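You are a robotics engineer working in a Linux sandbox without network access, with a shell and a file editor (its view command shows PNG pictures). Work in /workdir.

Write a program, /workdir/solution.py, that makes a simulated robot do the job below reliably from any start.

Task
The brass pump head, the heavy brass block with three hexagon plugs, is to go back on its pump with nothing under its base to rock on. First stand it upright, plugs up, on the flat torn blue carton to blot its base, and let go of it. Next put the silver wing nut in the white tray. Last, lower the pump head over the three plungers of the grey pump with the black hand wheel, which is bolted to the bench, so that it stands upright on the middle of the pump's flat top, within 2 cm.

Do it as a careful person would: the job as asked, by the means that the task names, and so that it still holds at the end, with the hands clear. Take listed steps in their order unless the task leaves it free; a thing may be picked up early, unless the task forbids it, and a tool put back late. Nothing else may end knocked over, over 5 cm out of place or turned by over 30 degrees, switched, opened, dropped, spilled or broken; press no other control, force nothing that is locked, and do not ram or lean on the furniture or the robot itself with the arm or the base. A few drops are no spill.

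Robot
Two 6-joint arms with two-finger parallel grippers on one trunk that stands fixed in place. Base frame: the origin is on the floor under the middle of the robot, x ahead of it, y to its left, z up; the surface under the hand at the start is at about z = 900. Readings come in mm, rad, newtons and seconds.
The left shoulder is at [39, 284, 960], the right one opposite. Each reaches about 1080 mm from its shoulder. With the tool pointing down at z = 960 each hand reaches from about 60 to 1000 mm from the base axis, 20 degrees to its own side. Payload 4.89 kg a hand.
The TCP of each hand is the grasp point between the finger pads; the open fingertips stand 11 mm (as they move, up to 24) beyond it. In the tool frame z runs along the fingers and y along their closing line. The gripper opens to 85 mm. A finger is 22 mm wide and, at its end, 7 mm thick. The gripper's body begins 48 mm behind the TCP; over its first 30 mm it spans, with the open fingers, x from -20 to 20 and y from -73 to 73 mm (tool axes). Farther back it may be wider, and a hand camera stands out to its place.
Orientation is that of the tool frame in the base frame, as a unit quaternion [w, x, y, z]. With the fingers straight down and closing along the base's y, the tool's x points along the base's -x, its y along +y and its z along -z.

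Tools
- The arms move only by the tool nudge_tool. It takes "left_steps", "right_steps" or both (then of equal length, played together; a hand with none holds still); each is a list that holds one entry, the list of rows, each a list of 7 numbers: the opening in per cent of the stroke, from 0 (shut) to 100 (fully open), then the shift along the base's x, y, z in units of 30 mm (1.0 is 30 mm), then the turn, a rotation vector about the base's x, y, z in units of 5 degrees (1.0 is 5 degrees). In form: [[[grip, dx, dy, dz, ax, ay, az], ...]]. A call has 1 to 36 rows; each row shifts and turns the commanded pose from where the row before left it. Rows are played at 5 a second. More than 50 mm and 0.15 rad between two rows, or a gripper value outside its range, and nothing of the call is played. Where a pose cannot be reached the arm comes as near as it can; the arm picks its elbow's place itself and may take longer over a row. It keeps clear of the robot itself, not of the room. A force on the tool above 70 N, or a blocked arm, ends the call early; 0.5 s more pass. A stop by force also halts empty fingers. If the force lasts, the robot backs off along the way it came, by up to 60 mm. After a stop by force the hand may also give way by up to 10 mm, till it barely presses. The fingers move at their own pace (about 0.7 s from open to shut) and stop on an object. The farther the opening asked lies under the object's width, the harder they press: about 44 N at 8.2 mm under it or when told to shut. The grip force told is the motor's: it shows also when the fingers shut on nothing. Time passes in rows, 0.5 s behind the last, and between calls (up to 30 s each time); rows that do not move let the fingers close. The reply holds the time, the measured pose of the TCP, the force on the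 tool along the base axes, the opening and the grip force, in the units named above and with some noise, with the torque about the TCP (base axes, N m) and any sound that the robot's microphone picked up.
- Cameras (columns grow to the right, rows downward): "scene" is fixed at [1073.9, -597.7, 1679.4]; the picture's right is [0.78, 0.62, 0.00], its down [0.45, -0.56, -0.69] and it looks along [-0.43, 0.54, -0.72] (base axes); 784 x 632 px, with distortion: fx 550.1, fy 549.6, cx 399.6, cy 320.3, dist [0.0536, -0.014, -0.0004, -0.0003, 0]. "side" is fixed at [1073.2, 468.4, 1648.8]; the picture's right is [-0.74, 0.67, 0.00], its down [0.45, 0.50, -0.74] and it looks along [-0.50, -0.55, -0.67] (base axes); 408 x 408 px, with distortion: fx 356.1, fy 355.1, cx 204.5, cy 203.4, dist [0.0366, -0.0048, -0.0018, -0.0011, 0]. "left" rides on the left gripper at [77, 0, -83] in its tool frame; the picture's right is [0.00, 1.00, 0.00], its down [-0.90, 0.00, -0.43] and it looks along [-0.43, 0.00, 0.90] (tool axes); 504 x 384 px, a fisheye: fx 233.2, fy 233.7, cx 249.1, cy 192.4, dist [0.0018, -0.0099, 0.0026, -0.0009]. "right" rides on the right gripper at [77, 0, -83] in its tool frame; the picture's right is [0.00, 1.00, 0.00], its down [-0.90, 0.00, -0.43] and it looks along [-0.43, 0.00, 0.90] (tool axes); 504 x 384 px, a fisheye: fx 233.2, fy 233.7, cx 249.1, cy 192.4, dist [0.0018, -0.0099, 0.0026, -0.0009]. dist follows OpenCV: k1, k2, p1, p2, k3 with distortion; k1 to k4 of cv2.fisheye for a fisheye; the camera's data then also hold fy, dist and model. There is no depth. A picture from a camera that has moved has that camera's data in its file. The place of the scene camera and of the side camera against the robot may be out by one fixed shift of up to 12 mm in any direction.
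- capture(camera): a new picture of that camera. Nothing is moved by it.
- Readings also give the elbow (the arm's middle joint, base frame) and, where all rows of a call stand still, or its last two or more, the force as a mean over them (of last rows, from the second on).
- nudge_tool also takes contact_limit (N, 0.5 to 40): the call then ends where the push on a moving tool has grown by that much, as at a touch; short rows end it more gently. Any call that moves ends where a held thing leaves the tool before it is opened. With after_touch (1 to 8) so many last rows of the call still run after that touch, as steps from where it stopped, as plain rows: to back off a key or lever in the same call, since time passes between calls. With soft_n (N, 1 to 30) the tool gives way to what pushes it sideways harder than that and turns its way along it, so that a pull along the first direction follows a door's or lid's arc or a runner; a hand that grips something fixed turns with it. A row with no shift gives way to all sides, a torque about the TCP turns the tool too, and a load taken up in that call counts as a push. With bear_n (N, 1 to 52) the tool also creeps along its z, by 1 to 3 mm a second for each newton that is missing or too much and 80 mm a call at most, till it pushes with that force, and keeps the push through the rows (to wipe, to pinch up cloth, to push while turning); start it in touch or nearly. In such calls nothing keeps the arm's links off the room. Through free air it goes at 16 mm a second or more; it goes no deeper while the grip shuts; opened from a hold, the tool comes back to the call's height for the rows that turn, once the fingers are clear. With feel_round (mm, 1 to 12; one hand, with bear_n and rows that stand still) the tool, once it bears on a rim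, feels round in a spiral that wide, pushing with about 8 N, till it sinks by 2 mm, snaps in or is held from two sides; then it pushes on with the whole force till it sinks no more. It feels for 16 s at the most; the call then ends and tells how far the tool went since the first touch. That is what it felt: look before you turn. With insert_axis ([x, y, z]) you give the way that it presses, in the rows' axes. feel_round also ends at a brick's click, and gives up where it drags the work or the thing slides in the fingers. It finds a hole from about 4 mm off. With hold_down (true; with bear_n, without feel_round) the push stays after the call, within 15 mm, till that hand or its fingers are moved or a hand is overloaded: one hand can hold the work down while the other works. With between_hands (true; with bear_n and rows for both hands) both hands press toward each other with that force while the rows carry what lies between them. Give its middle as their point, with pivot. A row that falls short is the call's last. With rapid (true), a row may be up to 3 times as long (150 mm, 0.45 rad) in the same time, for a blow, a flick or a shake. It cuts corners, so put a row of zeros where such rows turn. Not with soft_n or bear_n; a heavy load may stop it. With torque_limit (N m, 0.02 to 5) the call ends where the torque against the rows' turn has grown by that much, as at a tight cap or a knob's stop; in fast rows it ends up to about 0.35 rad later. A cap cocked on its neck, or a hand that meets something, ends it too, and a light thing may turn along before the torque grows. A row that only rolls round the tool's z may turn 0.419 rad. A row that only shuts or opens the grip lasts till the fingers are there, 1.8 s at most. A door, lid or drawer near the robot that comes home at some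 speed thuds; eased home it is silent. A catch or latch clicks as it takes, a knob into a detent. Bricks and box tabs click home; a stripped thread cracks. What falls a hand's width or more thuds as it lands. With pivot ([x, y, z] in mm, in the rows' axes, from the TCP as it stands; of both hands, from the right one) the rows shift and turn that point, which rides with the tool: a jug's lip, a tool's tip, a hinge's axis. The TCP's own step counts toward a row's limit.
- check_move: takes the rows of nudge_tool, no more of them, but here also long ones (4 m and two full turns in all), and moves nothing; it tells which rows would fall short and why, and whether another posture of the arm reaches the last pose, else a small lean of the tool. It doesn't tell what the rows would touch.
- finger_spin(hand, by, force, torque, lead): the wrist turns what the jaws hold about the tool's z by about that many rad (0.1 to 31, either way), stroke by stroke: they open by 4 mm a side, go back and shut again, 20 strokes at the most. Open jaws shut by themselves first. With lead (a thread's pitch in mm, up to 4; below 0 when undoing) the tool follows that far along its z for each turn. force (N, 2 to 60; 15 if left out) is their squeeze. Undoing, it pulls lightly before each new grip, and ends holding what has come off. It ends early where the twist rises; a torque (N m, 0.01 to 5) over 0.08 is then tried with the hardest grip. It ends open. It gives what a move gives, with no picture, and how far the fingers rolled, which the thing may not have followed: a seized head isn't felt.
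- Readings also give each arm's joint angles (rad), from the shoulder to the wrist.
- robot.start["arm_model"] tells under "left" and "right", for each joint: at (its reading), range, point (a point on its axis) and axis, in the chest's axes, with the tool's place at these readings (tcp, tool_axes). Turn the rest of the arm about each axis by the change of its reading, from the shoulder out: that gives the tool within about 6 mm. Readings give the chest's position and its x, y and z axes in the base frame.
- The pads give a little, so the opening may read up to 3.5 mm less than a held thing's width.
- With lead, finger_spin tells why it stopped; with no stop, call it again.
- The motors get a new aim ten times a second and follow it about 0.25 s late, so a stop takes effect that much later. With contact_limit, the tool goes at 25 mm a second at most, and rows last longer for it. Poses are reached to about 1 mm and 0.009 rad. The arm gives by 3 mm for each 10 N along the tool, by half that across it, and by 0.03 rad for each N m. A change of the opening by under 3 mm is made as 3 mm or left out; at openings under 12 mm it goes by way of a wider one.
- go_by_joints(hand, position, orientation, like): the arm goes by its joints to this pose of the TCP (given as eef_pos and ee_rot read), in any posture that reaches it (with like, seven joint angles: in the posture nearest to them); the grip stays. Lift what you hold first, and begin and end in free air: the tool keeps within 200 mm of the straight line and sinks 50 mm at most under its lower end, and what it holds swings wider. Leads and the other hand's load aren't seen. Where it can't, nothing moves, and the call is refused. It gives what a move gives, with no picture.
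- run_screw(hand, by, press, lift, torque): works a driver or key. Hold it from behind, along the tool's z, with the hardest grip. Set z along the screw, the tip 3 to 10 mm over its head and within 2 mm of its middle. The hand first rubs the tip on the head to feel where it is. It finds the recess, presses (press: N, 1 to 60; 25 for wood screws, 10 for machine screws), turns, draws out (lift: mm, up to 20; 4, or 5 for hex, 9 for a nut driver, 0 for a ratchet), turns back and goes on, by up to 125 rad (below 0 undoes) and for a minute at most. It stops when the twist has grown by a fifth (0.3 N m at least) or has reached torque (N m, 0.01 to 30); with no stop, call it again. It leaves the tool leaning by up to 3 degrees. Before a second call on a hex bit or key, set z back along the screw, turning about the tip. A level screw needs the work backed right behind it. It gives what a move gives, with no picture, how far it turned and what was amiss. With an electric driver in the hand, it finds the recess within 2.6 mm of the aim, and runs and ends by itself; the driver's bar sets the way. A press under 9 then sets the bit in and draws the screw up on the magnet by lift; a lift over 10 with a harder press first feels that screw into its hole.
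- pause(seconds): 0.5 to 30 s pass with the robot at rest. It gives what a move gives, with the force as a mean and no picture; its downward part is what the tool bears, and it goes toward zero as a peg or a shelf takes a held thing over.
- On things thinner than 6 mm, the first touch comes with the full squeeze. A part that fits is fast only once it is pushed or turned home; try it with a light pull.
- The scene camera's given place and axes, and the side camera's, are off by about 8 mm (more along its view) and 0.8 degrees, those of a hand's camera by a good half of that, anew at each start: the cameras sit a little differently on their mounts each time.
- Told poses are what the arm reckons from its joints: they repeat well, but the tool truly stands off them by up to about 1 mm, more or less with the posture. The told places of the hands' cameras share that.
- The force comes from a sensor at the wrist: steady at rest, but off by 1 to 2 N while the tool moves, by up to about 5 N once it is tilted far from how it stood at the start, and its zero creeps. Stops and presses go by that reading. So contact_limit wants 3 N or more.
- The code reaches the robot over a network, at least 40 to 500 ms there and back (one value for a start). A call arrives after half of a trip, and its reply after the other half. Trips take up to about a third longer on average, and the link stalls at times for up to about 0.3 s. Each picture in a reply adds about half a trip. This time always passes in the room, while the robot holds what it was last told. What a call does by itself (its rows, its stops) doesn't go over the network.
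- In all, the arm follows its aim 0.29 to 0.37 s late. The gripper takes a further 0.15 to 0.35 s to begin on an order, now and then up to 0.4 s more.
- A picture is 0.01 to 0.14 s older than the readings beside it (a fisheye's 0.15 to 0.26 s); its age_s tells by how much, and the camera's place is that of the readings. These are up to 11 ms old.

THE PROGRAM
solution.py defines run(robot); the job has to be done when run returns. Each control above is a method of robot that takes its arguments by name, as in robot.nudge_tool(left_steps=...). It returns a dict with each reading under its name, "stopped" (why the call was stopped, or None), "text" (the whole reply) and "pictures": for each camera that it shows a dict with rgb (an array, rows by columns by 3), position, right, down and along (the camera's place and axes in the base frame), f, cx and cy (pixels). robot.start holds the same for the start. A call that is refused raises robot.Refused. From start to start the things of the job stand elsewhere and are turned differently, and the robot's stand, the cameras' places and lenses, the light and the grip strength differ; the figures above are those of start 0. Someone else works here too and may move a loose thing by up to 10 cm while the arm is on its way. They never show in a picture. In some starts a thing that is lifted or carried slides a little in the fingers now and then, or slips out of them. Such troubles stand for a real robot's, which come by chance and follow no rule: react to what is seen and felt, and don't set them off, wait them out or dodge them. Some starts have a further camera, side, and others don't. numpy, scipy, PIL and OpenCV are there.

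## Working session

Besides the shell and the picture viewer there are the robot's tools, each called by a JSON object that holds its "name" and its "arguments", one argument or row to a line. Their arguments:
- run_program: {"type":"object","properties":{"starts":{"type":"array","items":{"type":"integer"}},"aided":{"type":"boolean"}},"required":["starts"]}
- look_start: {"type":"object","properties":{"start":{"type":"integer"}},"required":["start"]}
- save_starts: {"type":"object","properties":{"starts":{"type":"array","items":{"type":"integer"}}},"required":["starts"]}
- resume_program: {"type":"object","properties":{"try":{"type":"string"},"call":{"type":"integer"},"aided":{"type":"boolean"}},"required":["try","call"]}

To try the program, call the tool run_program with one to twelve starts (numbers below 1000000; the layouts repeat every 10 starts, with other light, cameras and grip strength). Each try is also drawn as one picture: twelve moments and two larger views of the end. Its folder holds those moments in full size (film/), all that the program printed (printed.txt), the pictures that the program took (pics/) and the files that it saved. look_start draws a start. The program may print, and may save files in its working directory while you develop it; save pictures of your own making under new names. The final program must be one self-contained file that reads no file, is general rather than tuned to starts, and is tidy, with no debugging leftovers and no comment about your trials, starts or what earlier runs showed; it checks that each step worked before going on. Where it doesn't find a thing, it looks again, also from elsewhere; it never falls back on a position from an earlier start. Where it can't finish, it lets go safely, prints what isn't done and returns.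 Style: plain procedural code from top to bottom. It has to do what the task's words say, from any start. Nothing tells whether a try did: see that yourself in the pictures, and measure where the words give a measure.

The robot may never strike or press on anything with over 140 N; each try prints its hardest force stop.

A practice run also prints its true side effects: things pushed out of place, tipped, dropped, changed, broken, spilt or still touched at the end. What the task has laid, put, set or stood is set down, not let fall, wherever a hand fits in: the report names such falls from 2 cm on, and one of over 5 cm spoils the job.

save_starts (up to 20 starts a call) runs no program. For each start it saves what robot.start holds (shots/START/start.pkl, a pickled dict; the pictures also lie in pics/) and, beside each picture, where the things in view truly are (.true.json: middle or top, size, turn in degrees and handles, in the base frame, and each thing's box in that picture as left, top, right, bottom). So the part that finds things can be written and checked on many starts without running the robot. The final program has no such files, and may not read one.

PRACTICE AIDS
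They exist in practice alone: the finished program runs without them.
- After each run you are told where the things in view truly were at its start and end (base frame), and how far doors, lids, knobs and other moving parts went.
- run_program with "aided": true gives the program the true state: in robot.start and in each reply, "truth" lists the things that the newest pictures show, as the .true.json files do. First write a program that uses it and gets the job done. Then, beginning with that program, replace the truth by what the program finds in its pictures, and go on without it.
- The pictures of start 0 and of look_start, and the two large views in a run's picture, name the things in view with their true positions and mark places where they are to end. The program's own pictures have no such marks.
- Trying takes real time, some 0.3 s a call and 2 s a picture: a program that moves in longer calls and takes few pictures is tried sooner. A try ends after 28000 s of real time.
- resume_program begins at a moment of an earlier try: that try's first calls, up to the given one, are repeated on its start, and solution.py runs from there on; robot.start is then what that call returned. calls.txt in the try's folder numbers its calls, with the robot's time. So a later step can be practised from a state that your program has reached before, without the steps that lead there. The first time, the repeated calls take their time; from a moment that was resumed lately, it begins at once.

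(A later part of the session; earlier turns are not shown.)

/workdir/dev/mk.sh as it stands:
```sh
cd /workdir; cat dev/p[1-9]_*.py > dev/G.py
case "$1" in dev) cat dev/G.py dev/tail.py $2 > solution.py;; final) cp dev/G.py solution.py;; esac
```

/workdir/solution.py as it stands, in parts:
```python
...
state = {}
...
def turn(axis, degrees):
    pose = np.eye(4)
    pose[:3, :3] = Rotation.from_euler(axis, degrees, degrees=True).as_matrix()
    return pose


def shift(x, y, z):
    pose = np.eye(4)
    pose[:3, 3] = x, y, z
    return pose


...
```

{"name": "run_program", "arguments": {
  "starts": [4320,4321,4322,4323,4324,4325,4326,4327,4328,4329]
}}

```text
start 4320: the program ran to its end; ended at 327 s after 114 calls; force stops 0; side effects: none; picture: runs/032_start4320/film.png
truly, at the start (base frame, mm): brass pump head middle [550.0, 150.0, 924.0], turned -90.0 degrees; torn carton middle [860.0, -331.0, 908.0], turned -4.0 degrees; wing nut middle [799.0, 107.0, 992.0], turned -90.0 degrees; white sorting tray middle [425.0, -48.0, 909.0], turned -169.0 degrees; pump deck top [790.0, 160.0, 982.0], turned -90.0 degrees; valve plug middle [550.0, 150.0, 951.0], turned -90.0 degrees; valve plug middle [550.0, 120.0, 951.0], turned -90.0 degrees; valve plug middle [550.0, 180.0, 951.0], turned -90.0 degrees; large o-ring middle [669.0, -136.0, 901.0], turned 20.0 degrees; large o-ring middle [677.0, -113.0, 902.0], turned -70.0 degrees; large o-ring middle [686.0, -115.0, 901.0], turned 0.0 degrees; water seal middle [680.0, -281.0, 902.0], turned 10.0 degrees; middle pump plunger middle [790.0, 160.0, 991.0], slid to 3.5 (shut -4.0, open 4.0); scuffed brass spacer middle [702.0, -249.0, 904.0], turned -70.0 degrees; worn oil seal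 middle [790.0, 160.0, 984.0], turned -40.0 degrees; left pump plunger middle [790.0, 190.0, 987.0], slid to -0.0 (shut -4.0, open 4.0)
truly, at the end (base frame, mm): brass pump head middle [791.0, 161.0, 1006.0], turned -90.0 degrees; torn carton middle [860.0, -331.0, 908.0], turned -4.0 degrees; wing nut middle [425.0, -48.0, 914.0], turned -52.0 degrees; white sorting tray middle [425.0, -48.0, 909.0], turned -169.0 degrees; pump deck top [790.0, 160.0, 982.0], turned -90.0 degrees; shop rag middle [449.0, 679.0, 914.0], its own corners [[465.0, 745.0, 901.0], [487.0, 596.0, 903.0], [424.0, 612.0, 917.0], [423.0, 714.0, 901.0]], 42% lying open
truly, parts that move: middle pump plunger slides from -4 (shut) to 4 (open) mm: 3.5 at the start, 3.5 to 3.5 on the way, 3.5 at the end; left pump plunger slides from -4 (shut) to 4 (open) mm: -0 at the start, -0 to -0 on the way, -0 at the end; right pump plunger slides from -4 (shut) to 4 (open) mm: -3.5 at the start, -3.5 to -3.5 on the way, -3.5 at the end; pump hand wheel turns from 0 (shut) to 360 (open) degrees: 0 at the start, 0 to 0 on the way, 0 at the end; torn carton flap turns from 0 (shut) to 120 (open) degrees: 2.4 at the start, 2.4 to 2.9 on the way, 2.4 at the end
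The pump head slipped out of the fingers.
Done: blotting the pump head on the carton
Done: putting the wing nut in the tray
Done: seating the pump head on the pump
Done: taking the hands clear

start 4321: the program ran to its end; ended at 410 s after 137 calls; force stops 0; side effects: none; picture: runs/032_start4321/film.png
truly, at the start (base frame, mm): brass pump head middle [450.0, 150.0, 924.0], turned -90.0 degrees; torn carton middle [771.0, -218.0, 907.0], turned -49.0 degrees; wing nut middle [699.0, 107.0, 992.0], turned -90.0 degrees; white sorting tray middle [469.0, -294.0, 909.0], turned 144.0 degrees; pump deck top [690.0, 160.0, 982.0], turned -90.0 degrees; valve plug middle [450.0, 180.0, 951.0], turned -90.0 degrees; valve plug middle [450.0, 150.0, 951.0], turned -90.0 degrees; valve plug middle [450.0, 120.0, 951.0], turned -90.0 degrees; left pump plunger middle [690.0, 190.0, 987.0], slid to -0.0 (shut -4.0, open 4.0); worn oil seal middle [690.0, 190.0, 984.0], turned -90.0 degrees; middle pump plunger middle [690.0, 160.0, 991.0], slid to 3.5 (shut -4.0, open 4.0); worn oil seal middle [690.0, 160.0, 984.0], turned -40.0 degrees; worn oil seal middle [690.0, 130.0, 984.0], turned 10.0 degrees; right pump plunger middle [690.0, 130.0, 984.0], slid to -3.5 (shut -4.0, open 4.0); pump hand wheel middle [690.0, 246.0, 948.0], turned to 0.0 degrees (shut 0.0, open 360.0); water seal middle [580.0, -281.0, 902.0], turned 10.0 degrees
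truly, at the end (base frame, mm): brass pump head middle [690.0, 161.0, 1006.0], turned -90.0 degrees; torn carton middle [777.0, -214.0, 907.0], turned -58.0 degrees; wing nut middle [470.0, -294.0, 914.0], turned -163.0 degrees; white sorting tray middle [469.0, -294.0, 909.0], turned 144.0 degrees; pump deck top [690.0, 160.0, 982.0], turned -90.0 degrees; shop rag middle [349.0, 679.0, 914.0], its own corners [[365.0, 745.0, 901.0], [387.0, 596.0, 903.0], [324.0, 612.0, 917.0], [323.0, 714.0, 901.0]], 42% lying open; seal carrier middle [650.0, -450.0, 906.0], turned -70.0 degrees; steel dip cup middle [705.0, -600.0, 925.0], turned -90.0 degrees; nail brush middle [720.0, 560.0, 917.0], turned -80.0 degrees
truly, parts that move: left pump plunger slides from -4 (shut) to 4 (open) mm: -0 at the start, -0 to -0 on the way, -0 at the end; middle pump plunger slides from -4 (shut) to 4 (open) mm: 3.5 at the start, 3.5 to 3.5 on the way, 3.5 at the end; right pump plunger slides from -4 (shut) to 4 (open) mm: -3.5 at the start, -3.5 to -3.5 on the way, -3.5 at the end; pump hand wheel turns from 0 (shut) to 360 (open) degrees: 0 at the start, 0 to 0 on the way, 0 at the end; torn carton flap turns from 0 (shut) to 120 (open) degrees: -0 at the start, -4.2 to -0 on the way, -3.3 at the end
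The pump head slipped out of the fingers.
Done: blotting the pump head on the carton
Done: putting the wing nut in the tray
The pump head has slid in the fingers and is set down for a new grip.
The pump head slipped out of the fingers.
The pump head slipped out of the fingers.
Done: seating the pump head on the pump
Done: taking the hands clear

start 4322: the program ran to its end; ended at 271 s after 106 calls; force stops 0; side effects: none; picture: runs/032_start4322/film.png
truly, at the start (base frame, mm): brass pump head middle [500.0, 200.0, 924.0], turned -90.0 degrees; torn carton middle [882.0, -265.0, 907.0], turned -172.0 degrees; wing nut middle [749.0, 157.0, 992.0], turned -90.0 degrees; white sorting tray middle [418.0, -19.0, 909.0], turned -85.0 degrees; pump deck top [740.0, 210.0, 982.0], turned -90.0 degrees; valve plug middle [500.0, 230.0, 951.0], turned -90.0 degrees; valve plug middle [500.0, 200.0, 951.0], turned -90.0 degrees; valve plug middle [500.0, 170.0, 951.0], turned -90.0 degrees; left pump plunger middle [740.0, 240.0, 987.0], slid to -0.0 (shut -4.0, open 4.0); worn oil seal middle [740.0, 240.0, 984.0], turned -90.0 degrees; middle pump plunger middle [740.0, 210.0, 991.0], slid to 3.5 (shut -4.0, open 4.0); worn oil seal middle [740.0, 210.0, 984.0], turned -40.0 degrees; worn oil seal middle [740.0, 180.0, 984.0], turned 10.0 degrees; right pump plunger middle [740.0, 180.0, 984.0], slid to -3.5 (shut -4.0, open 4.0); pump hand wheel middle [740.0, 296.0, 948.0], turned to 0.0 degrees (shut 0.0, open 360.0); hex key middle [630.0, 85.0, 902.0], turned -10.0 degrees
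truly, at the end (base frame, mm): brass pump head middle [740.0, 210.0, 1006.0], turned -90.0 degrees; torn carton middle [882.0, -265.0, 907.0], turned -172.0 degrees; wing nut middle [419.0, -20.0, 914.0], turned -50.0 degrees; white sorting tray middle [418.0, -19.0, 909.0], turned -85.0 degrees; pump deck top [740.0, 210.0, 982.0], turned -90.0 degrees; shop rag middle [399.0, 729.0, 914.0], its own corners [[415.0, 795.0, 901.0], [437.0, 646.0, 903.0], [374.0, 662.0, 917.0], [373.0, 764.0, 901.0]], 42% lying open
truly, parts that move: left pump plunger slides from -4 (shut) to 4 (open) mm: -0 at the start, -0 to -0 on the way, -0 at the end; middle pump plunger slides from -4 (shut) to 4 (open) mm: 3.5 at the start, 3.5 to 3.5 on the way, 3.5 at the end; right pump plunger slides from -4 (shut) to 4 (open) mm: -3.5 at the start, -3.5 to -3.5 on the way, -3.5 at the end; pump hand wheel turns from 0 (shut) to 360 (open) degrees: 0 at the start, 0 to 0 on the way, 0 at the end; torn carton flap turns from 0 (shut) to 120 (open) degrees: -0 at the start, -6.1 to -0 on the way, -6.1 at the end; top right spares cabinet drawer slides from 0 (shut) to 125 (open) mm: 0 at the start, 0 to 0 on the way, 0 at the end; middle right spares cabinet drawer slides from 0 (shut) to 125 (open) mm: 0 at the start, 0 to 0 on the way, 0 at the end; top third spares cabinet drawer slides from 0 (shut) to 125 (open) mm: 0 at the start, 0 to 0 on the way, 0 at the end
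Done: blotting the pump head on the carton
Done: putting the wing nut in the tray
Done: seating the pump head on the pump
Done: taking the hands clear

start 4323: the program ran to its end; ended at 297 s after 109 calls; force stops 0; side effects: none; picture: runs/032_start4323/film.png
truly, at the start (base frame, mm): brass pump head middle [500.0, 200.0, 924.0], turned -90.0 degrees; torn carton middle [899.0, -273.0, 907.0], turned -134.0 degrees; wing nut middle [749.0, 157.0, 992.0], turned -90.0 degrees; white sorting tray middle [542.0, -224.0, 909.0], turned -178.0 degrees; pump deck top [740.0, 210.0, 982.0], turned -90.0 degrees; valve plug middle [500.0, 230.0, 951.0], turned -90.0 degrees; valve plug middle [500.0, 200.0, 951.0], turned -90.0 degrees; valve plug middle [500.0, 170.0, 951.0], turned -90.0 degrees; left pump plunger middle [740.0, 240.0, 987.0], slid to -0.0 (shut -4.0, open 4.0); middle pump plunger middle [740.0, 210.0, 991.0], slid to 3.5 (shut -4.0, open 4.0); worn oil seal middle [740.0, 240.0, 984.0], turned -90.0 degrees; worn oil seal middle [740.0, 210.0, 984.0], turned -40.0 degrees; worn oil seal middle [740.0, 180.0, 984.0], turned 10.0 degrees; right pump plunger middle [740.0, 180.0, 984.0], slid to -3.5 (shut -4.0, open 4.0); pump hand wheel middle [740.0, 296.0, 948.0], turned to 0.0 degrees (shut 0.0, open 360.0); hex key middle [630.0, 85.0, 902.0], turned -10.0 degrees
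truly, at the end (base frame, mm): brass pump head middle [740.0, 210.0, 1006.0], turned -90.0 degrees; torn carton middle [900.0, -273.0, 907.0], turned -134.0 degrees; wing nut middle [542.0, -224.0, 914.0], turned -52.0 degrees; white sorting tray middle [542.0, -224.0, 909.0], turned -178.0 degrees; pump deck top [740.0, 210.0, 982.0], turned -90.0 degrees; shop rag middle [399.0, 729.0, 914.0], its own corners [[415.0, 795.0, 901.0], [437.0, 646.0, 903.0], [374.0, 662.0, 917.0], [373.0, 764.0, 901.0]], 42% lying open
truly, parts that move: left pump plunger slides from -4 (shut) to 4 (open) mm: -0 at the start, -0 to -0 on the way, -0 at the end; middle pump plunger slides from -4 (shut) to 4 (open) mm: 3.5 at the start, 3.5 to 3.5 on the way, 3.5 at the end; right pump plunger slides from -4 (shut) to 4 (open) mm: -3.5 at the start, -3.5 to -3.5 on the way, -3.5 at the end; pump hand wheel turns from 0 (shut) to 360 (open) degrees: 0 at the start, 0 to 0 on the way, 0 at the end; torn carton flap turns from 0 (shut) to 120 (open) degrees: -0 at the start, -6.1 to -0 on the way, -6.1 at the end; top right spares cabinet drawer slides from 0 (shut) to 125 (open) mm: 0 at the start, 0 to 0 on the way, 0 at the end; middle right spares cabinet drawer slides from 0 (shut) to 125 (open) mm: 0 at the start, 0 to 0 on the way, 0 at the end; top third spares cabinet drawer slides from 0 (shut) to 125 (open) mm: 0 at the start, 0 to 0 on the way, 0 at the end
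Done: blotting the pump head on the carton
Done: putting the wing nut in the tray
Done: seating the pump head on the pump
Done: taking the hands clear

start 4324: the program ran to its end; ended at 268 s after 102 calls; force stops 0; side effects: none; picture: runs/032_start4324/film.png
truly, at the start (base frame, mm): brass pump head middle [500.0, 100.0, 924.0], turned -90.0 degrees; torn carton middle [823.0, -300.0, 907.0], turned 64.0 degrees; wing nut middle [749.0, 57.0, 992.0], turned -90.0 degrees; white sorting tray middle [517.0, -272.0, 909.0], turned -66.0 degrees; pump deck top [740.0, 110.0, 982.0], turned -90.0 degrees; valve plug middle [500.0, 100.0, 951.0], turned -90.0 degrees; valve plug middle [500.0, 130.0, 951.0], turned -90.0 degrees; valve plug middle [500.0, 70.0, 951.0], turned -90.0 degrees; large o-ring middle [619.0, -186.0, 901.0], turned 20.0 degrees; scuffed brass spacer middle [651.0, -300.0, 904.0], turned -70.0 degrees; water seal middle [630.0, -331.0, 902.0], turned 10.0 degrees; large o-ring middle [627.0, -163.0, 902.0], turned -70.0 degrees; large o-ring middle [636.0, -165.0, 901.0], turned 0.0 degrees; oil seal middle [670.0, -273.0, 902.0], turned -90.0 degrees; water seal middle [649.0, -342.0, 902.0], turned -50.0 degrees; back-up washer middle [671.0, -183.0, 901.0], turned -90.0 degrees
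truly, at the end (base frame, mm): brass pump head middle [740.0, 110.0, 1006.0], turned -90.0 degrees; torn carton middle [822.0, -300.0, 907.0], turned 64.0 degrees; wing nut middle [517.0, -273.0, 914.0], turned -162.0 degrees; white sorting tray middle [517.0, -272.0, 909.0], turned -66.0 degrees; pump deck top [740.0, 110.0, 982.0], turned -90.0 degrees; shop rag middle [399.0, 629.0, 914.0], its own corners [[415.0, 695.0, 901.0], [437.0, 546.0, 903.0], [374.0, 562.0, 917.0], [373.0, 664.0, 901.0]], 42% lying open; seal carrier middle [700.0, -500.0, 906.0], turned -70.0 degrees
truly, parts that move: left pump plunger slides from -4 (shut) to 4 (open) mm: -0 at the start, -0 to -0 on the way, -0 at the end; middle pump plunger slides from -4 (shut) to 4 (open) mm: 3.5 at the start, 3.5 to 3.5 on the way, 3.5 at the end; pump hand wheel turns from 0 (shut) to 360 (open) degrees: 0 at the start, 0 to 0 on the way, 0 at the end; right pump plunger slides from -4 (shut) to 4 (open) mm: -3.5 at the start, -3.5 to -3.5 on the way, -3.5 at the end; torn carton flap turns from 0 (shut) to 120 (open) degrees: -0 at the start, -6.1 to -0 on the way, -6.1 at the end
Done: blotting the pump head on the carton
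Done: putting the wing nut in the tray
Done: seating the pump head on the pump
Done: taking the hands clear

start 4325: the program ran to its end; ended at 269 s after 104 calls; force stops 0; side effects: none; picture: runs/032_start4325/film.png
truly, at the start (base frame, mm): brass pump head middle [450.0, 100.0, 924.0], turned -90.0 degrees; torn carton middle [858.0, -383.0, 907.0], turned -156.0 degrees; wing nut middle [699.0, 57.0, 992.0], turned -90.0 degrees; white sorting tray middle [424.0, -339.0, 909.0], turned 113.0 degrees; pump deck top [690.0, 110.0, 982.0], turned -90.0 degrees; valve plug middle [450.0, 70.0, 951.0], turned -90.0 degrees; valve plug middle [450.0, 100.0, 951.0], turned -90.0 degrees; valve plug middle [450.0, 130.0, 951.0], turned -90.0 degrees; middle pump plunger middle [690.0, 110.0, 991.0], slid to 3.5 (shut -4.0, open 4.0); worn oil seal middle [690.0, 80.0, 984.0], turned 10.0 degrees; right pump plunger middle [690.0, 80.0, 984.0], slid to -3.5 (shut -4.0, open 4.0); worn oil seal middle [690.0, 110.0, 984.0], turned -40.0 degrees; left pump plunger middle [690.0, 140.0, 987.0], slid to -0.0 (shut -4.0, open 4.0); worn oil seal middle [690.0, 140.0, 984.0], turned -90.0 degrees; hex key middle [580.0, -15.0, 902.0], turned -10.0 degrees; pump hand wheel middle [690.0, 196.0, 948.0], turned to 0.0 degrees (shut 0.0, open 360.0)
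truly, at the end (base frame, mm): brass pump head middle [690.0, 111.0, 1006.0], turned -90.0 degrees; torn carton middle [858.0, -384.0, 907.0], turned -156.0 degrees; wing nut middle [423.0, -340.0, 914.0], turned -168.0 degrees; white sorting tray middle [424.0, -339.0, 909.0], turned 113.0 degrees; pump deck top [690.0, 110.0, 982.0], turned -90.0 degrees; shop rag middle [349.0, 629.0, 914.0], its own corners [[365.0, 695.0, 901.0], [387.0, 546.0, 903.0], [324.0, 562.0, 917.0], [323.0, 664.0, 901.0]], 42% lying open; seal carrier middle [650.0, -500.0, 906.0], turned -70.0 degrees; water seal middle [580.0, -331.0, 902.0], turned 10.0 degrees; water seal middle [599.0, -342.0, 902.0], turned -50.0 degrees; task lamp button middle [670.0, 705.0, 912.0], slid to -0.0 (shut 0.0, open 3.0); steel dip cup middle [705.0, -650.0, 925.0], turned -90.0 degrees; water seal middle [625.0, -353.0, 902.0], turned -90.0 degrees; nail brush middle [720.0, 510.0, 917.0], turned -80.0 degrees
truly, parts that move: middle pump plunger slides from -4 (shut) to 4 (open) mm: 3.5 at the start, 3.5 to 3.5 on the way, 3.5 at the end; right pump plunger slides from -4 (shut) to 4 (open) mm: -3.5 at the start, -3.5 to -3.5 on the way, -3.5 at the end; left pump plunger slides from -4 (shut) to 4 (open) mm: -0 at the start, -0 to -0 on the way, -0 at the end; pump hand wheel turns from 0 (shut) to 360 (open) degrees: 0 at the start, 0 to 0 on the way, 0 at the end; task lamp button slides from 0 (shut) to 3 (open) mm: -0 at the start, -0 to -0 on the way, -0 at the end; torn carton flap turns from 0 (shut) to 120 (open) degrees: -0 at the start, -6.1 to -0 on the way, -6.1 at the end; top right spares cabinet drawer slides from 0 (shut) to 125 (open) mm: 0 at the start, 0 to 0 on the way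, 0 at the end; middle right spares cabinet drawer slides from 0 (shut) to 125 (open) mm: 0 at the start, 0 to 0 on the way, 0 at the end
Done: blotting the pump head on the carton
Done: putting the wing nut in the tray
Done: seating the pump head on the pump
Done: taking the hands clear

start 4326: the program ran to its end; ended at 292 s after 101 calls; force stops 0; side effects: none; picture: runs/032_start4326/film.png
truly, at the start (base frame, mm): brass pump head middle [500.0, 200.0, 924.0], turned -90.0 degrees; torn carton middle [892.0, -26.0, 907.0], turned 26.0 degrees; wing nut middle [749.0, 157.0, 992.0], turned -90.0 degrees; white sorting tray middle [541.0, -285.0, 909.0], turned 100.0 degrees; pump deck top [740.0, 210.0, 982.0], turned -90.0 degrees; valve plug middle [500.0, 200.0, 951.0], turned -90.0 degrees; valve plug middle [500.0, 170.0, 951.0], turned -90.0 degrees; valve plug middle [500.0, 230.0, 951.0], turned -90.0 degrees; large o-ring middle [619.0, -86.0, 901.0], turned 20.0 degrees; large o-ring middle [627.0, -63.0, 902.0], turned -70.0 degrees; large o-ring middle [636.0, -65.0, 901.0], turned 0.0 degrees; scuffed brass spacer middle [651.0, -200.0, 904.0], turned -70.0 degrees; water seal middle [630.0, -231.0, 902.0], turned 10.0 degrees; back-up washer middle [671.0, -83.0, 901.0], turned -90.0 degrees; oil seal middle [670.0, -173.0, 902.0], turned -90.0 degrees; back-up washer middle [679.0, -84.0, 902.0], turned -73.0 degrees
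truly, at the end (base frame, mm): brass pump head middle [740.0, 209.0, 1006.0], turned -90.0 degrees; torn carton middle [891.0, -26.0, 907.0], turned 26.0 degrees; wing nut middle [540.0, -285.0, 914.0], turned -56.0 degrees; white sorting tray middle [541.0, -285.0, 909.0], turned 100.0 degrees; pump deck top [740.0, 210.0, 982.0], turned -90.0 degrees; shop rag middle [399.0, 729.0, 914.0], its own corners [[415.0, 795.0, 901.0], [437.0, 646.0, 903.0], [374.0, 662.0, 917.0], [373.0, 764.0, 901.0]], 42% lying open
truly, parts that move: middle pump plunger slides from -4 (shut) to 4 (open) mm: 3.5 at the start, 3.5 to 3.5 on the way, 3.5 at the end; left pump plunger slides from -4 (shut) to 4 (open) mm: -0 at the start, -0 to -0 on the way, -0 at the end; right pump plunger slides from -4 (shut) to 4 (open) mm: -3.5 at the start, -3.5 to -3.5 on the way, -3.5 at the end; pump hand wheel turns from 0 (shut) to 360 (open) degrees: 0 at the start, 0 to 0 on the way, 0 at the end; torn carton flap turns from 0 (shut) to 120 (open) degrees: -0 at the start, -6.1 to -0 on the way, -6.1 at the end; middle left spares cabinet drawer slides from 0 (shut) to 125 (open) mm: 0 at the start, 0 to 0 on the way, 0 at the end; middle second spares cabinet drawer slides from 0 (shut) to 125 (open) mm: 0 at the start, 0 to 0 on the way, 0 at the end
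Done: blotting the pump head on the carton
Done: putting the wing nut in the tray
Done: seating the pump head on the pump
Done: taking the hands clear

start 4327: the program ran to its end; ended at 277 s after 101 calls; force stops 0; side effects: none; picture: runs/032_start4327/film.png
truly, at the start (base frame, mm): brass pump head middle [450.0, 200.0, 924.0], turned -90.0 degrees; torn carton middle [859.0, 37.0, 907.0], turned 11.0 degrees; wing nut middle [686.0, 163.0, 992.0], turned -3.0 degrees; white sorting tray middle [361.0, -50.0, 909.0], turned -73.0 degrees; pump deck top [690.0, 210.0, 982.0], turned -90.0 degrees; left pump plunger middle [690.0, 240.0, 987.0], slid to -0.0 (shut -4.0, open 4.0); worn oil seal middle [690.0, 240.0, 984.0], turned -90.0 degrees; middle pump plunger middle [690.0, 210.0, 991.0], slid to 3.5 (shut -4.0, open 4.0); pump hand wheel middle [690.0, 296.0, 948.0], turned to 0.0 degrees (shut 0.0, open 360.0); worn oil seal middle [690.0, 210.0, 984.0], turned -40.0 degrees; valve plug middle [450.0, 230.0, 951.0], turned -90.0 degrees; worn oil seal middle [690.0, 180.0, 984.0], turned 10.0 degrees; right pump plunger middle [690.0, 180.0, 984.0], slid to -3.5 (shut -4.0, open 4.0); valve plug middle [450.0, 200.0, 951.0], turned -90.0 degrees; valve plug middle [450.0, 170.0, 951.0], turned -90.0 degrees; large o-ring middle [569.0, -86.0, 901.0], turned 20.0 degrees
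truly, at the end (base frame, mm): brass pump head middle [690.0, 209.0, 1006.0], turned -90.0 degrees; torn carton middle [858.0, 37.0, 907.0], turned 11.0 degrees; wing nut middle [361.0, -51.0, 914.0], turned 33.0 degrees; white sorting tray middle [361.0, -50.0, 909.0], turned -73.0 degrees; pump deck top [690.0, 210.0, 982.0], turned -90.0 degrees; shop rag middle [349.0, 729.0, 914.0], its own corners [[365.0, 795.0, 901.0], [387.0, 646.0, 903.0], [324.0, 662.0, 917.0], [323.0, 764.0, 901.0]], 42% lying open; steel dip cup middle [705.0, -550.0, 925.0], turned -90.0 degrees; seal carrier middle [650.0, -400.0, 906.0], turned -70.0 degrees; nail brush middle [720.0, 610.0, 917.0], turned -80.0 degrees
truly, parts that move: left pump plunger slides from -4 (shut) to 4 (open) mm: -0 at the start, -0 to -0 on the way, -0 at the end; middle pump plunger slides from -4 (shut) to 4 (open) mm: 3.5 at the start, 3.5 to 3.5 on the way, 3.5 at the end; pump hand wheel turns from 0 (shut) to 360 (open) degrees: 0 at the start, 0 to 0 on the way, 0 at the end; right pump plunger slides from -4 (shut) to 4 (open) mm: -3.5 at the start, -3.5 to -3.5 on the way, -3.5 at the end; torn carton flap turns from 0 (shut) to 120 (open) degrees: -0 at the start, -6.1 to -0 on the way, -6.1 at the end; top left spares cabinet drawer slides from 0 (shut) to 125 (open) mm: 0 at the start, 0 to 0 on the way, 0 at the end; middle left spares cabinet drawer slides from 0 (shut) to 125 (open) mm: 0 at the start, 0 to 0 on the way, 0 at the end; bottom left spares cabinet drawer slides from 0 (shut) to 125 (open) mm: 0 at the start, 0 to 0 on the way, 0 at the end
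Done: blotting the pump head on the carton
Done: putting the wing nut in the tray
Done: seating the pump head on the pump
Done: taking the hands clear

start 4328: the program ran to its end; ended at 267 s after 100 calls; force stops 0; side effects: none; picture: runs/032_start4328/film.png
truly, at the start (base frame, mm): brass pump head middle [500.0, 150.0, 924.0], turned -90.0 degrees; torn carton middle [865.0, -219.0, 907.0], turned -154.0 degrees; wing nut middle [749.0, 107.0, 992.0], turned -90.0 degrees; white sorting tray middle [515.0, -186.0, 909.0], turned 16.0 degrees; pump deck top [740.0, 160.0, 982.0], turned -90.0 degrees; water seal middle [630.0, -281.0, 902.0], turned 10.0 degrees; scuffed brass spacer middle [651.0, -250.0, 904.0], turned -70.0 degrees; large o-ring middle [619.0, -136.0, 901.0], turned 20.0 degrees; water seal middle [649.0, -292.0, 902.0], turned -50.0 degrees; oil seal middle [670.0, -223.0, 902.0], turned -90.0 degrees; large o-ring middle [627.0, -113.0, 902.0], turned -70.0 degrees; clean brass spacer middle [678.0, -277.0, 904.0], turned -12.0 degrees; large o-ring middle [636.0, -115.0, 901.0], turned 0.0 degrees; oil seal middle [685.0, -242.0, 902.0], turned -60.0 degrees; water seal middle [675.0, -303.0, 902.0], turned -90.0 degrees; oil seal middle [693.0, -218.0, 902.0], turned -82.0 degrees
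truly, at the end (base frame, mm): brass pump head middle [740.0, 161.0, 1006.0], turned -90.0 degrees; torn carton middle [867.0, -220.0, 907.0], turned -154.0 degrees; wing nut middle [516.0, -186.0, 914.0], turned -53.0 degrees; white sorting tray middle [515.0, -186.0, 909.0], turned 16.0 degrees; pump deck top [740.0, 160.0, 982.0], turned -90.0 degrees; shop rag middle [399.0, 679.0, 914.0], its own corners [[415.0, 745.0, 901.0], [437.0, 596.0, 903.0], [374.0, 612.0, 917.0], [373.0, 714.0, 901.0]], 42% lying open; seal carrier middle [700.0, -450.0, 906.0], turned -70.0 degrees
truly, parts that move: left pump plunger slides from -4 (shut) to 4 (open) mm: -0 at the start, -0 to -0 on the way, -0 at the end; middle pump plunger slides from -4 (shut) to 4 (open) mm: 3.5 at the start, 3.5 to 3.5 on the way, 3.5 at the end; right pump plunger slides from -4 (shut) to 4 (open) mm: -3.5 at the start, -3.5 to -3.5 on the way, -3.5 at the end; pump hand wheel turns from 0 (shut) to 360 (open) degrees: 0 at the start, 0 to 0 on the way, 0 at the end; torn carton flap turns from 0 (shut) to 120 (open) degrees: -0 at the start, -6.1 to -0 on the way, -6 at the end; middle left spares cabinet drawer slides from 0 (shut) to 125 (open) mm: 0 at the start, 0 to 0 on the way, 0 at the end
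Done: blotting the pump head on the carton
Done: putting the wing nut in the tray
Done: seating the pump head on the pump
Done: taking the hands clear

start 4329: the program ran to its end; ended at 281 s after 101 calls; force stops 0; side effects: none; picture: runs/032_start4329/film.png
truly, at the start (base frame, mm): brass pump head middle [550.0, 100.0, 924.0], turned -90.0 degrees; torn carton middle [878.0, -352.0, 907.0], turned -36.0 degrees; wing nut middle [799.0, 57.0, 992.0], turned -90.0 degrees; white sorting tray middle [588.0, -358.0, 909.0], turned 99.0 degrees; pump deck top [790.0, 110.0, 982.0], turned -90.0 degrees; large o-ring middle [669.0, -186.0, 901.0], turned 20.0 degrees; valve plug middle [550.0, 100.0, 951.0], turned -90.0 degrees; valve plug middle [550.0, 130.0, 951.0], turned -90.0 degrees; valve plug middle [550.0, 70.0, 951.0], turned -90.0 degrees; large o-ring middle [677.0, -163.0, 902.0], turned -70.0 degrees; large o-ring middle [686.0, -165.0, 901.0], turned 0.0 degrees; water seal middle [680.0, -331.0, 902.0], turned 10.0 degrees; scuffed brass spacer middle [702.0, -299.0, 904.0], turned -70.0 degrees; oil seal middle [720.0, -273.0, 902.0], turned -90.0 degrees; water seal middle [699.0, -342.0, 902.0], turned -50.0 degrees; back-up washer middle [721.0, -183.0, 901.0], turned -90.0 degrees
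truly, at the end (base frame, mm): brass pump head middle [791.0, 110.0, 1006.0], turned -90.0 degrees; torn carton middle [878.0, -350.0, 907.0], turned -36.0 degrees; wing nut middle [589.0, -360.0, 914.0], turned -57.0 degrees; white sorting tray middle [588.0, -358.0, 909.0], turned 99.0 degrees; pump deck top [790.0, 110.0, 982.0], turned -90.0 degrees; shop rag middle [449.0, 629.0, 914.0], its own corners [[465.0, 695.0, 901.0], [487.0, 546.0, 903.0], [424.0, 562.0, 917.0], [423.0, 664.0, 901.0]], 42% lying open
truly, parts that move: left pump plunger slides from -4 (shut) to 4 (open) mm: -0 at the start, -0 to -0 on the way, -0 at the end; middle pump plunger slides from -4 (shut) to 4 (open) mm: 3.5 at the start, 3.5 to 3.5 on the way, 3.5 at the end; pump hand wheel turns from 0 (shut) to 360 (open) degrees: 0 at the start, 0 to 0 on the way, 0 at the end; right pump plunger slides from -4 (shut) to 4 (open) mm: -3.5 at the start, -3.5 to -3.5 on the way, -3.5 at the end; torn carton flap turns from 0 (shut) to 120 (open) degrees: -0 at the start, -6.1 to -0 on the way, -6.1 at the end
Done: blotting the pump head on the carton
Done: putting the wing nut in the tray
Done: seating the pump head on the pump
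Done: taking the hands clear
```

```bash
cd /workdir && cat > dev/inj2.py <<'E'

# ---- development only: act as though things had been moved after they were first seen
import os as _os
_n=int(open('/workdir/dev/inj.n').read());open('/workdir/dev/inj.n','w').write(str(_n+1))
_rng=np.random.default_rng(int(__import__('time').time()*1000)%100000+_os.getpid());_done=set()
def _moved(name,pose,lo=60,hi=100):
    if name in _done: return pose
    _done.add(name);a=_rng.uniform(0,6.28);r=_rng.uniform(lo,hi);y=_rng.uniform(-25,25)
    print(f'INJECT {name} {r*np.cos(a):.0f} {r*np.sin(a):.0f} yaw {y:.0f}')
    return shift(r*np.cos(a),r*np.sin(a),0)@pose@turn('z',y)
_find2,_take2,_nut2=find,take_head,find_nut
def find(name,last=None):
    pose=_find2(name,last)
    return _moved(name,pose) if name in('carton','empty tray') else pose
def take_head(targets):
    plan=_take2(targets)
    state['head']=_moved('head%d'%('tray' in state),state['head'],30,100)
    return plan
E
echo 0 > dev/inj.n; sh dev/mk.sh dev dev/inj2.py; tail -5 solution.py
```

```text
    return _moved(name,pose) if name in('carton','empty tray') else pose
def take_head(targets):
    plan=_take2(targets)
    state['head']=_moved('head%d'%('tray' in state),state['head'],30,100)
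    return plan
```

{"name": "run_program", "arguments": {
  "starts": [100,101,103,105,106,107],
  "aided": true
}}

```text
start 100: the program ran to its end; ended at 403 s after 123 calls; force stops 0; side effects: none; picture: runs/033_start100/film.png
truly, at the start (base frame, mm): brass pump head middle [550.0, 150.0, 924.0], turned -90.0 degrees; torn carton middle [860.0, -331.0, 908.0], turned -4.0 degrees; wing nut middle [799.0, 107.0, 992.0], turned -90.0 degrees; white sorting tray middle [425.0, -48.0, 909.0], turned -169.0 degrees; pump deck top [790.0, 160.0, 982.0], turned -90.0 degrees; valve plug middle [550.0, 180.0, 951.0], turned -90.0 degrees; valve plug middle [550.0, 150.0, 951.0], turned -90.0 degrees; valve plug middle [550.0, 120.0, 951.0], turned -90.0 degrees; water seal middle [680.0, -281.0, 902.0], turned 10.0 degrees; left pump plunger middle [790.0, 190.0, 987.0], slid to -0.0 (shut -4.0, open 4.0); worn oil seal middle [790.0, 190.0, 984.0], turned -90.0 degrees; middle pump plunger middle [790.0, 160.0, 991.0], slid to 3.5 (shut -4.0, open 4.0); scuffed brass spacer middle [701.0, -250.0, 904.0], turned -70.0 degrees; worn oil seal middle [790.0, 160.0, 984.0], turned -40.0 degrees; water seal middle [699.0, -292.0, 902.0], turned -50.0 degrees; large o-ring middle [669.0, -136.0, 901.0], turned 20.0 degrees
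truly, at the end (base frame, mm): brass pump head middle [790.0, 159.0, 1006.0], turned -89.0 degrees; torn carton middle [862.0, -331.0, 908.0], turned -4.0 degrees; wing nut middle [424.0, -48.0, 914.0], turned -52.0 degrees; white sorting tray middle [425.0, -48.0, 909.0], turned -169.0 degrees; pump deck top [790.0, 160.0, 982.0], turned -90.0 degrees
truly, parts that move: left pump plunger slides from -4 (shut) to 4 (open) mm: -0 at the start, -0 to -0 on the way, -0 at the end; middle pump plunger slides from -4 (shut) to 4 (open) mm: 3.5 at the start, 3.5 to 3.5 on the way, 3.5 at the end; right pump plunger slides from -4 (shut) to 4 (open) mm: -3.5 at the start, -3.5 to -3.5 on the way, -3.5 at the end; pump hand wheel turns from 0 (shut) to 360 (open) degrees: 0 at the start, 0 to 0 on the way, 0 at the end; torn carton flap turns from 0 (shut) to 120 (open) degrees: 2.4 at the start, 2.4 to 3.8 on the way, 2.5 at the end
INJECT carton 30 -65 yaw 16
INJECT head0 -2 92 yaw -16
Done: blotting the pump head on the carton
INJECT empty tray -94 20 yaw 22
Done: putting the wing nut in the tray
INJECT head1 -28 -32 yaw 12
Done: seating the pump head on the pump
Done: taking the hands clear

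start 101: the program ran to its end; ended at 524 s after 180 calls; force stops 0; side effects: kit carton was pushed out of place; picture: runs/033_start101/film.png
truly, at the start (base frame, mm): brass pump head middle [450.0, 150.0, 924.0], turned -90.0 degrees; torn carton middle [771.0, -218.0, 907.0], turned -49.0 degrees; wing nut middle [699.0, 107.0, 992.0], turned -90.0 degrees; white sorting tray middle [469.0, -294.0, 909.0], turned 144.0 degrees; pump deck top [690.0, 160.0, 982.0], turned -90.0 degrees; scuffed brass spacer middle [601.0, -250.0, 904.0], turned -70.0 degrees; water seal middle [580.0, -281.0, 902.0], turned 10.0 degrees; valve plug middle [450.0, 180.0, 951.0], turned -90.0 degrees; oil seal middle [620.0, -223.0, 902.0], turned -90.0 degrees; water seal middle [599.0, -292.0, 902.0], turned -50.0 degrees; large o-ring middle [569.0, -136.0, 901.0], turned 20.0 degrees; valve plug middle [450.0, 150.0, 951.0], turned -90.0 degrees; oil seal middle [635.0, -242.0, 902.0], turned -60.0 degrees; valve plug middle [450.0, 120.0, 951.0], turned -90.0 degrees; clean brass spacer middle [628.0, -277.0, 904.0], turned -12.0 degrees; large o-ring middle [577.0, -113.0, 902.0], turned -70.0 degrees
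truly, at the end (base frame, mm): brass pump head middle [690.0, 160.0, 1006.0], turned -90.0 degrees; torn carton middle [841.0, -403.0, 907.0], turned 60.0 degrees; wing nut middle [469.0, -294.0, 914.0], turned -163.0 degrees; white sorting tray middle [469.0, -294.0, 909.0], turned 144.0 degrees; pump deck top [690.0, 160.0, 982.0], turned -90.0 degrees; shop rag middle [349.0, 679.0, 914.0], its own corners [[365.0, 745.0, 901.0], [387.0, 596.0, 903.0], [324.0, 612.0, 917.0], [323.0, 714.0, 901.0]], 42% lying open; seal carrier middle [650.0, -450.0, 906.0], turned -70.0 degrees; steel dip cup middle [705.0, -600.0, 925.0], turned -90.0 degrees; nail brush middle [720.0, 560.0, 917.0], turned -80.0 degrees
truly, parts that move: left pump plunger slides from -4 (shut) to 4 (open) mm: -0 at the start, -0 to -0 on the way, -0 at the end; middle pump plunger slides from -4 (shut) to 4 (open) mm: 3.5 at the start, 3.5 to 3.5 on the way, 3.5 at the end; right pump plunger slides from -4 (shut) to 4 (open) mm: -3.5 at the start, -3.5 to -3.5 on the way, -3.5 at the end; pump hand wheel turns from 0 (shut) to 360 (open) degrees: 0 at the start, 0 to 0 on the way, 0 at the end; torn carton flap turns from 0 (shut) to 120 (open) degrees: -0 at the start, -4.3 to -0 on the way, -4.3 at the end
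INJECT carton -21 68 yaw 6
INJECT head0 34 15 yaw -5
The pump head slipped out of the fingers.
Done: blotting the pump head on the carton
INJECT empty tray -11 80 yaw -14
The wing nut slipped out of the fingers.
The wing nut is not in the fingers.
Done: putting the wing nut in the tray
INJECT head1 -73 10 yaw -21
The pump head slipped out of the fingers.
Done: seating the pump head on the pump
Done: taking the hands clear

start 103: the program ran to its end; ended at 523 s after 151 calls; force stops 0; side effects: none; picture: runs/033_start103/film.png
truly, at the start (base frame, mm): brass pump head middle [500.0, 200.0, 924.0], turned -90.0 degrees; torn carton middle [899.0, -273.0, 907.0], turned -134.0 degrees; wing nut middle [749.0, 157.0, 992.0], turned -90.0 degrees; white sorting tray middle [542.0, -224.0, 909.0], turned -178.0 degrees; pump deck top [740.0, 210.0, 982.0], turned -90.0 degrees; water seal middle [630.0, -231.0, 902.0], turned 10.0 degrees; scuffed brass spacer middle [651.0, -200.0, 904.0], turned -70.0 degrees; water seal middle [649.0, -242.0, 902.0], turned -50.0 degrees; oil seal middle [670.0, -173.0, 902.0], turned -90.0 degrees; clean brass spacer middle [678.0, -227.0, 904.0], turned -12.0 degrees; water seal middle [675.0, -253.0, 902.0], turned -90.0 degrees; large o-ring middle [619.0, -86.0, 901.0], turned 20.0 degrees; oil seal middle [685.0, -192.0, 902.0], turned -60.0 degrees; oil seal middle [693.0, -168.0, 902.0], turned -82.0 degrees; large o-ring middle [627.0, -63.0, 902.0], turned -70.0 degrees; clean brass spacer middle [703.0, -237.0, 904.0], turned -11.0 degrees
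truly, at the end (base frame, mm): brass pump head middle [739.0, 210.0, 1006.0], turned -90.0 degrees; torn carton middle [901.0, -274.0, 907.0], turned -134.0 degrees; wing nut middle [541.0, -225.0, 914.0], turned -53.0 degrees; white sorting tray middle [542.0, -224.0, 909.0], turned -178.0 degrees; pump deck top [740.0, 210.0, 982.0], turned -90.0 degrees; shop rag middle [399.0, 729.0, 914.0], its own corners [[415.0, 795.0, 901.0], [437.0, 646.0, 903.0], [374.0, 662.0, 917.0], [373.0, 764.0, 901.0]], 42% lying open
truly, parts that move: middle pump plunger slides from -4 (shut) to 4 (open) mm: 3.5 at the start, 3.5 to 3.5 on the way, 3.5 at the end; left pump plunger slides from -4 (shut) to 4 (open) mm: -0 at the start, -0 to -0 on the way, -0 at the end; right pump plunger slides from -4 (shut) to 4 (open) mm: -3.5 at the start, -3.5 to -3.5 on the way, -3.5 at the end; pump hand wheel turns from 0 (shut) to 360 (open) degrees: 0 at the start, 0 to 0 on the way, 0 at the end; torn carton flap turns from 0 (shut) to 120 (open) degrees: -0 at the start, -6.1 to -0 on the way, -6.1 at the end; top right spares cabinet drawer slides from 0 (shut) to 125 (open) mm: 0 at the start, 0 to 0 on the way, 0 at the end; middle right spares cabinet drawer slides from 0 (shut) to 125 (open) mm: 0 at the start, 0 to 0 on the way, 0 at the end; top third spares cabinet drawer slides from 0 (shut) to 125 (open) mm: 0 at the start, 0 to 0 on the way, 0 at the end
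INJECT carton -52 79 yaw -24
INJECT head0 31 55 yaw 15
The pump head slipped out of the fingers.
Done: blotting the pump head on the carton
INJECT empty tray -31 -81 yaw 18
Done: putting the wing nut in the tray
INJECT head1 -60 -44 yaw 8
The pump head slipped out of the fingers.
Done: seating the pump head on the pump
Done: taking the hands clear

start 105: the program ran to its end; ended at 484 s after 148 calls; force stops 1, the hardest at 95 N; side effects: none; picture: runs/033_start105/film.png
truly, at the start (base frame, mm): brass pump head middle [450.0, 100.0, 924.0], turned -90.0 degrees; torn carton middle [858.0, -383.0, 907.0], turned -156.0 degrees; wing nut middle [699.0, 57.0, 992.0], turned -90.0 degrees; white sorting tray middle [424.0, -339.0, 909.0], turned 113.0 degrees; pump deck top [690.0, 110.0, 982.0], turned -90.0 degrees; water seal middle [580.0, -331.0, 902.0], turned 10.0 degrees; water seal middle [599.0, -342.0, 902.0], turned -50.0 degrees; scuffed brass spacer middle [601.0, -300.0, 904.0], turned -70.0 degrees; water seal middle [625.0, -353.0, 902.0], turned -90.0 degrees; clean brass spacer middle [628.0, -327.0, 904.0], turned -12.0 degrees; oil seal middle [620.0, -273.0, 902.0], turned -90.0 degrees; oil seal middle [635.0, -292.0, 902.0], turned -60.0 degrees; clean brass spacer middle [653.0, -337.0, 904.0], turned -11.0 degrees; valve plug middle [450.0, 70.0, 951.0], turned -90.0 degrees; valve plug middle [450.0, 100.0, 951.0], turned -90.0 degrees; oil seal middle [643.0, -268.0, 902.0], turned -82.0 degrees
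truly, at the end (base frame, mm): brass pump head middle [691.0, 110.0, 1006.0], turned -90.0 degrees; torn carton middle [861.0, -384.0, 907.0], turned -156.0 degrees; wing nut middle [425.0, -339.0, 914.0], turned -167.0 degrees; white sorting tray middle [424.0, -339.0, 909.0], turned 113.0 degrees; pump deck top [690.0, 110.0, 982.0], turned -90.0 degrees; shop rag middle [349.0, 629.0, 914.0], its own corners [[365.0, 695.0, 901.0], [387.0, 546.0, 903.0], [324.0, 562.0, 917.0], [323.0, 664.0, 901.0]], 42% lying open; seal carrier middle [650.0, -500.0, 906.0], turned -70.0 degrees; water seal middle [580.0, -331.0, 902.0], turned 10.0 degrees; water seal middle [599.0, -342.0, 902.0], turned -50.0 degrees; task lamp button middle [670.0, 705.0, 912.0], slid to -0.0 (shut 0.0, open 3.0); steel dip cup middle [705.0, -650.0, 925.0], turned -90.0 degrees; water seal middle [625.0, -353.0, 902.0], turned -90.0 degrees; nail brush middle [720.0, 510.0, 917.0], turned -80.0 degrees
truly, parts that move: left pump plunger slides from -4 (shut) to 4 (open) mm: -0 at the start, -0 to -0 on the way, -0 at the end; middle pump plunger slides from -4 (shut) to 4 (open) mm: 3.5 at the start, 3.5 to 3.5 on the way, 3.5 at the end; pump hand wheel turns from 0 (shut) to 360 (open) degrees: 0 at the start, 0 to 0 on the way, 0 at the end; right pump plunger slides from -4 (shut) to 4 (open) mm: -3.5 at the start, -3.5 to -3.5 on the way, -3.5 at the end; task lamp button slides from 0 (shut) to 3 (open) mm: -0 at the start, -0 to -0 on the way, -0 at the end; torn carton flap turns from 0 (shut) to 120 (open) degrees: -0 at the start, -6.1 to -0 on the way, -6.1 at the end; top right spares cabinet drawer slides from 0 (shut) to 125 (open) mm: 0 at the start, 0 to 0 on the way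, 0 at the end; middle right spares cabinet drawer slides from 0 (shut) to 125 (open) mm: 0 at the start, 0 to 0 on the way, 0 at the end
INJECT carton 10 -89 yaw -16
INJECT head0 -26 47 yaw -3
Done: blotting the pump head on the carton
INJECT empty tray -37 -72 yaw 20
The wing nut slipped out of the fingers.
Done: putting the wing nut in the tray
INJECT head1 96 0 yaw 18
Done: seating the pump head on the pump
Done: taking the hands clear

start 106: the program ran to its end; ended at 459 s after 158 calls; force stops 0; side effects: none; picture: runs/033_start106/film.png
truly, at the start (base frame, mm): brass pump head middle [500.0, 200.0, 924.0], turned -90.0 degrees; torn carton middle [892.0, -26.0, 907.0], turned 26.0 degrees; wing nut middle [749.0, 157.0, 992.0], turned -90.0 degrees; white sorting tray middle [541.0, -285.0, 909.0], turned 100.0 degrees; pump deck top [740.0, 210.0, 982.0], turned -90.0 degrees; valve plug middle [500.0, 230.0, 951.0], turned -90.0 degrees; valve plug middle [500.0, 200.0, 951.0], turned -90.0 degrees; valve plug middle [500.0, 170.0, 951.0], turned -90.0 degrees; middle pump plunger middle [740.0, 210.0, 991.0], slid to 3.5 (shut -4.0, open 4.0); left pump plunger middle [740.0, 240.0, 987.0], slid to -0.0 (shut -4.0, open 4.0); worn oil seal middle [740.0, 240.0, 984.0], turned -90.0 degrees; worn oil seal middle [740.0, 210.0, 984.0], turned -40.0 degrees; worn oil seal middle [740.0, 180.0, 984.0], turned 10.0 degrees; right pump plunger middle [740.0, 180.0, 984.0], slid to -3.5 (shut -4.0, open 4.0)
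truly, at the end (base frame, mm): brass pump head middle [740.0, 208.0, 1006.0], turned -90.0 degrees; torn carton middle [891.0, -26.0, 907.0], turned 26.0 degrees; wing nut middle [541.0, -285.0, 914.0], turned -56.0 degrees; white sorting tray middle [541.0, -285.0, 909.0], turned 100.0 degrees; pump deck top [740.0, 210.0, 982.0], turned -90.0 degrees; shop rag middle [399.0, 729.0, 914.0], its own corners [[415.0, 795.0, 901.0], [437.0, 646.0, 903.0], [374.0, 662.0, 917.0], [373.0, 764.0, 901.0]], 42% lying open
truly, parts that move: middle pump plunger slides from -4 (shut) to 4 (open) mm: 3.5 at the start, 3.5 to 3.5 on the way, 3.5 at the end; left pump plunger slides from -4 (shut) to 4 (open) mm: -0 at the start, -0 to -0 on the way, -0 at the end; right pump plunger slides from -4 (shut) to 4 (open) mm: -3.5 at the start, -3.5 to -3.5 on the way, -3.5 at the end; pump hand wheel turns from 0 (shut) to 360 (open) degrees: 0 at the start, 0 to 0 on the way, 0 at the end; torn carton flap turns from 0 (shut) to 120 (open) degrees: -0 at the start, -6.1 to -0 on the way, -6.1 at the end; middle left spares cabinet drawer slides from 0 (shut) to 125 (open) mm: 0 at the start, 0 to 0 on the way, 0 at the end; middle second spares cabinet drawer slides from 0 (shut) to 125 (open) mm: 0 at the start, 0 to 0 on the way, 0 at the end; top second spares cabinet drawer slides from 0 (shut) to 125 (open) mm: 0 at the start, 0 to 0 on the way, 0 at the end
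INJECT carton -9 83 yaw 21
INJECT head0 91 7 yaw -18
Done: blotting the pump head on the carton
INJECT empty tray 54 -58 yaw 10
Done: putting the wing nut in the tray
INJECT head1 68 -42 yaw 1
Done: seating the pump head on the pump
Done: taking the hands clear

start 107: the program ran to its end; ended at 505 s after 175 calls; force stops 0; side effects: none; picture: runs/033_start107/film.png
truly, at the start (base frame, mm): brass pump head middle [450.0, 200.0, 924.0], turned -90.0 degrees; torn carton middle [859.0, 37.0, 907.0], turned 11.0 degrees; wing nut middle [686.0, 163.0, 992.0], turned -3.0 degrees; white sorting tray middle [361.0, -50.0, 909.0], turned -73.0 degrees; pump deck top [690.0, 210.0, 982.0], turned -90.0 degrees; valve plug middle [450.0, 230.0, 951.0], turned -90.0 degrees; valve plug middle [450.0, 200.0, 951.0], turned -90.0 degrees; valve plug middle [450.0, 170.0, 951.0], turned -90.0 degrees; left pump plunger middle [690.0, 240.0, 987.0], slid to -0.0 (shut -4.0, open 4.0); worn oil seal middle [690.0, 240.0, 984.0], turned -90.0 degrees; middle pump plunger middle [690.0, 210.0, 991.0], slid to 3.5 (shut -4.0, open 4.0); worn oil seal middle [690.0, 210.0, 984.0], turned -40.0 degrees; worn oil seal middle [690.0, 180.0, 984.0], turned 10.0 degrees; right pump plunger middle [690.0, 180.0, 984.0], slid to -3.5 (shut -4.0, open 4.0); pump hand wheel middle [690.0, 296.0, 948.0], turned to 0.0 degrees (shut 0.0, open 360.0); large o-ring middle [569.0, -86.0, 901.0], turned 20.0 degrees
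truly, at the end (base frame, mm): brass pump head middle [690.0, 208.0, 1006.0], turned -90.0 degrees; torn carton middle [858.0, 37.0, 907.0], turned 11.0 degrees; wing nut middle [360.0, -51.0, 914.0], turned -57.0 degrees; white sorting tray middle [361.0, -50.0, 909.0], turned -73.0 degrees; pump deck top [690.0, 210.0, 982.0], turned -90.0 degrees; steel dip cup middle [705.0, -550.0, 925.0], turned -90.0 degrees; seal carrier middle [650.0, -400.0, 906.0], turned -70.0 degrees; nail brush middle [720.0, 610.0, 917.0], turned -80.0 degrees
truly, parts that move: left pump plunger slides from -4 (shut) to 4 (open) mm: -0 at the start, -0 to -0 on the way, -0 at the end; middle pump plunger slides from -4 (shut) to 4 (open) mm: 3.5 at the start, 3.5 to 3.5 on the way, 3.5 at the end; right pump plunger slides from -4 (shut) to 4 (open) mm: -3.5 at the start, -3.5 to -3.5 on the way, -3.5 at the end; pump hand wheel turns from 0 (shut) to 360 (open) degrees: 0 at the start, 0 to 0 on the way, 0 at the end; torn carton flap turns from 0 (shut) to 120 (open) degrees: -0 at the start, -6.1 to -0 on the way, -6.1 at the end; middle left spares cabinet drawer slides from 0 (shut) to 125 (open) mm: 0 at the start, 0 to 0 on the way, 0 at the end; top left spares cabinet drawer slides from 0 (shut) to 125 (open) mm: 0 at the start, 0 to 0 on the way, 0 at the end; bottom left spares cabinet drawer slides from 0 (shut) to 125 (open) mm: 0 at the start, 0 to 0 on the way, 0 at the end
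INJECT carton -68 -21 yaw -0
INJECT head0 47 -52 yaw 9
Done: blotting the pump head on the carton
INJECT empty tray 64 -56 yaw -8
The wing nut slipped out of the fingers.
Done: putting the wing nut in the tray
INJECT head1 35 70 yaw 6
Done: seating the pump head on the pump
Done: taking the hands clear
```

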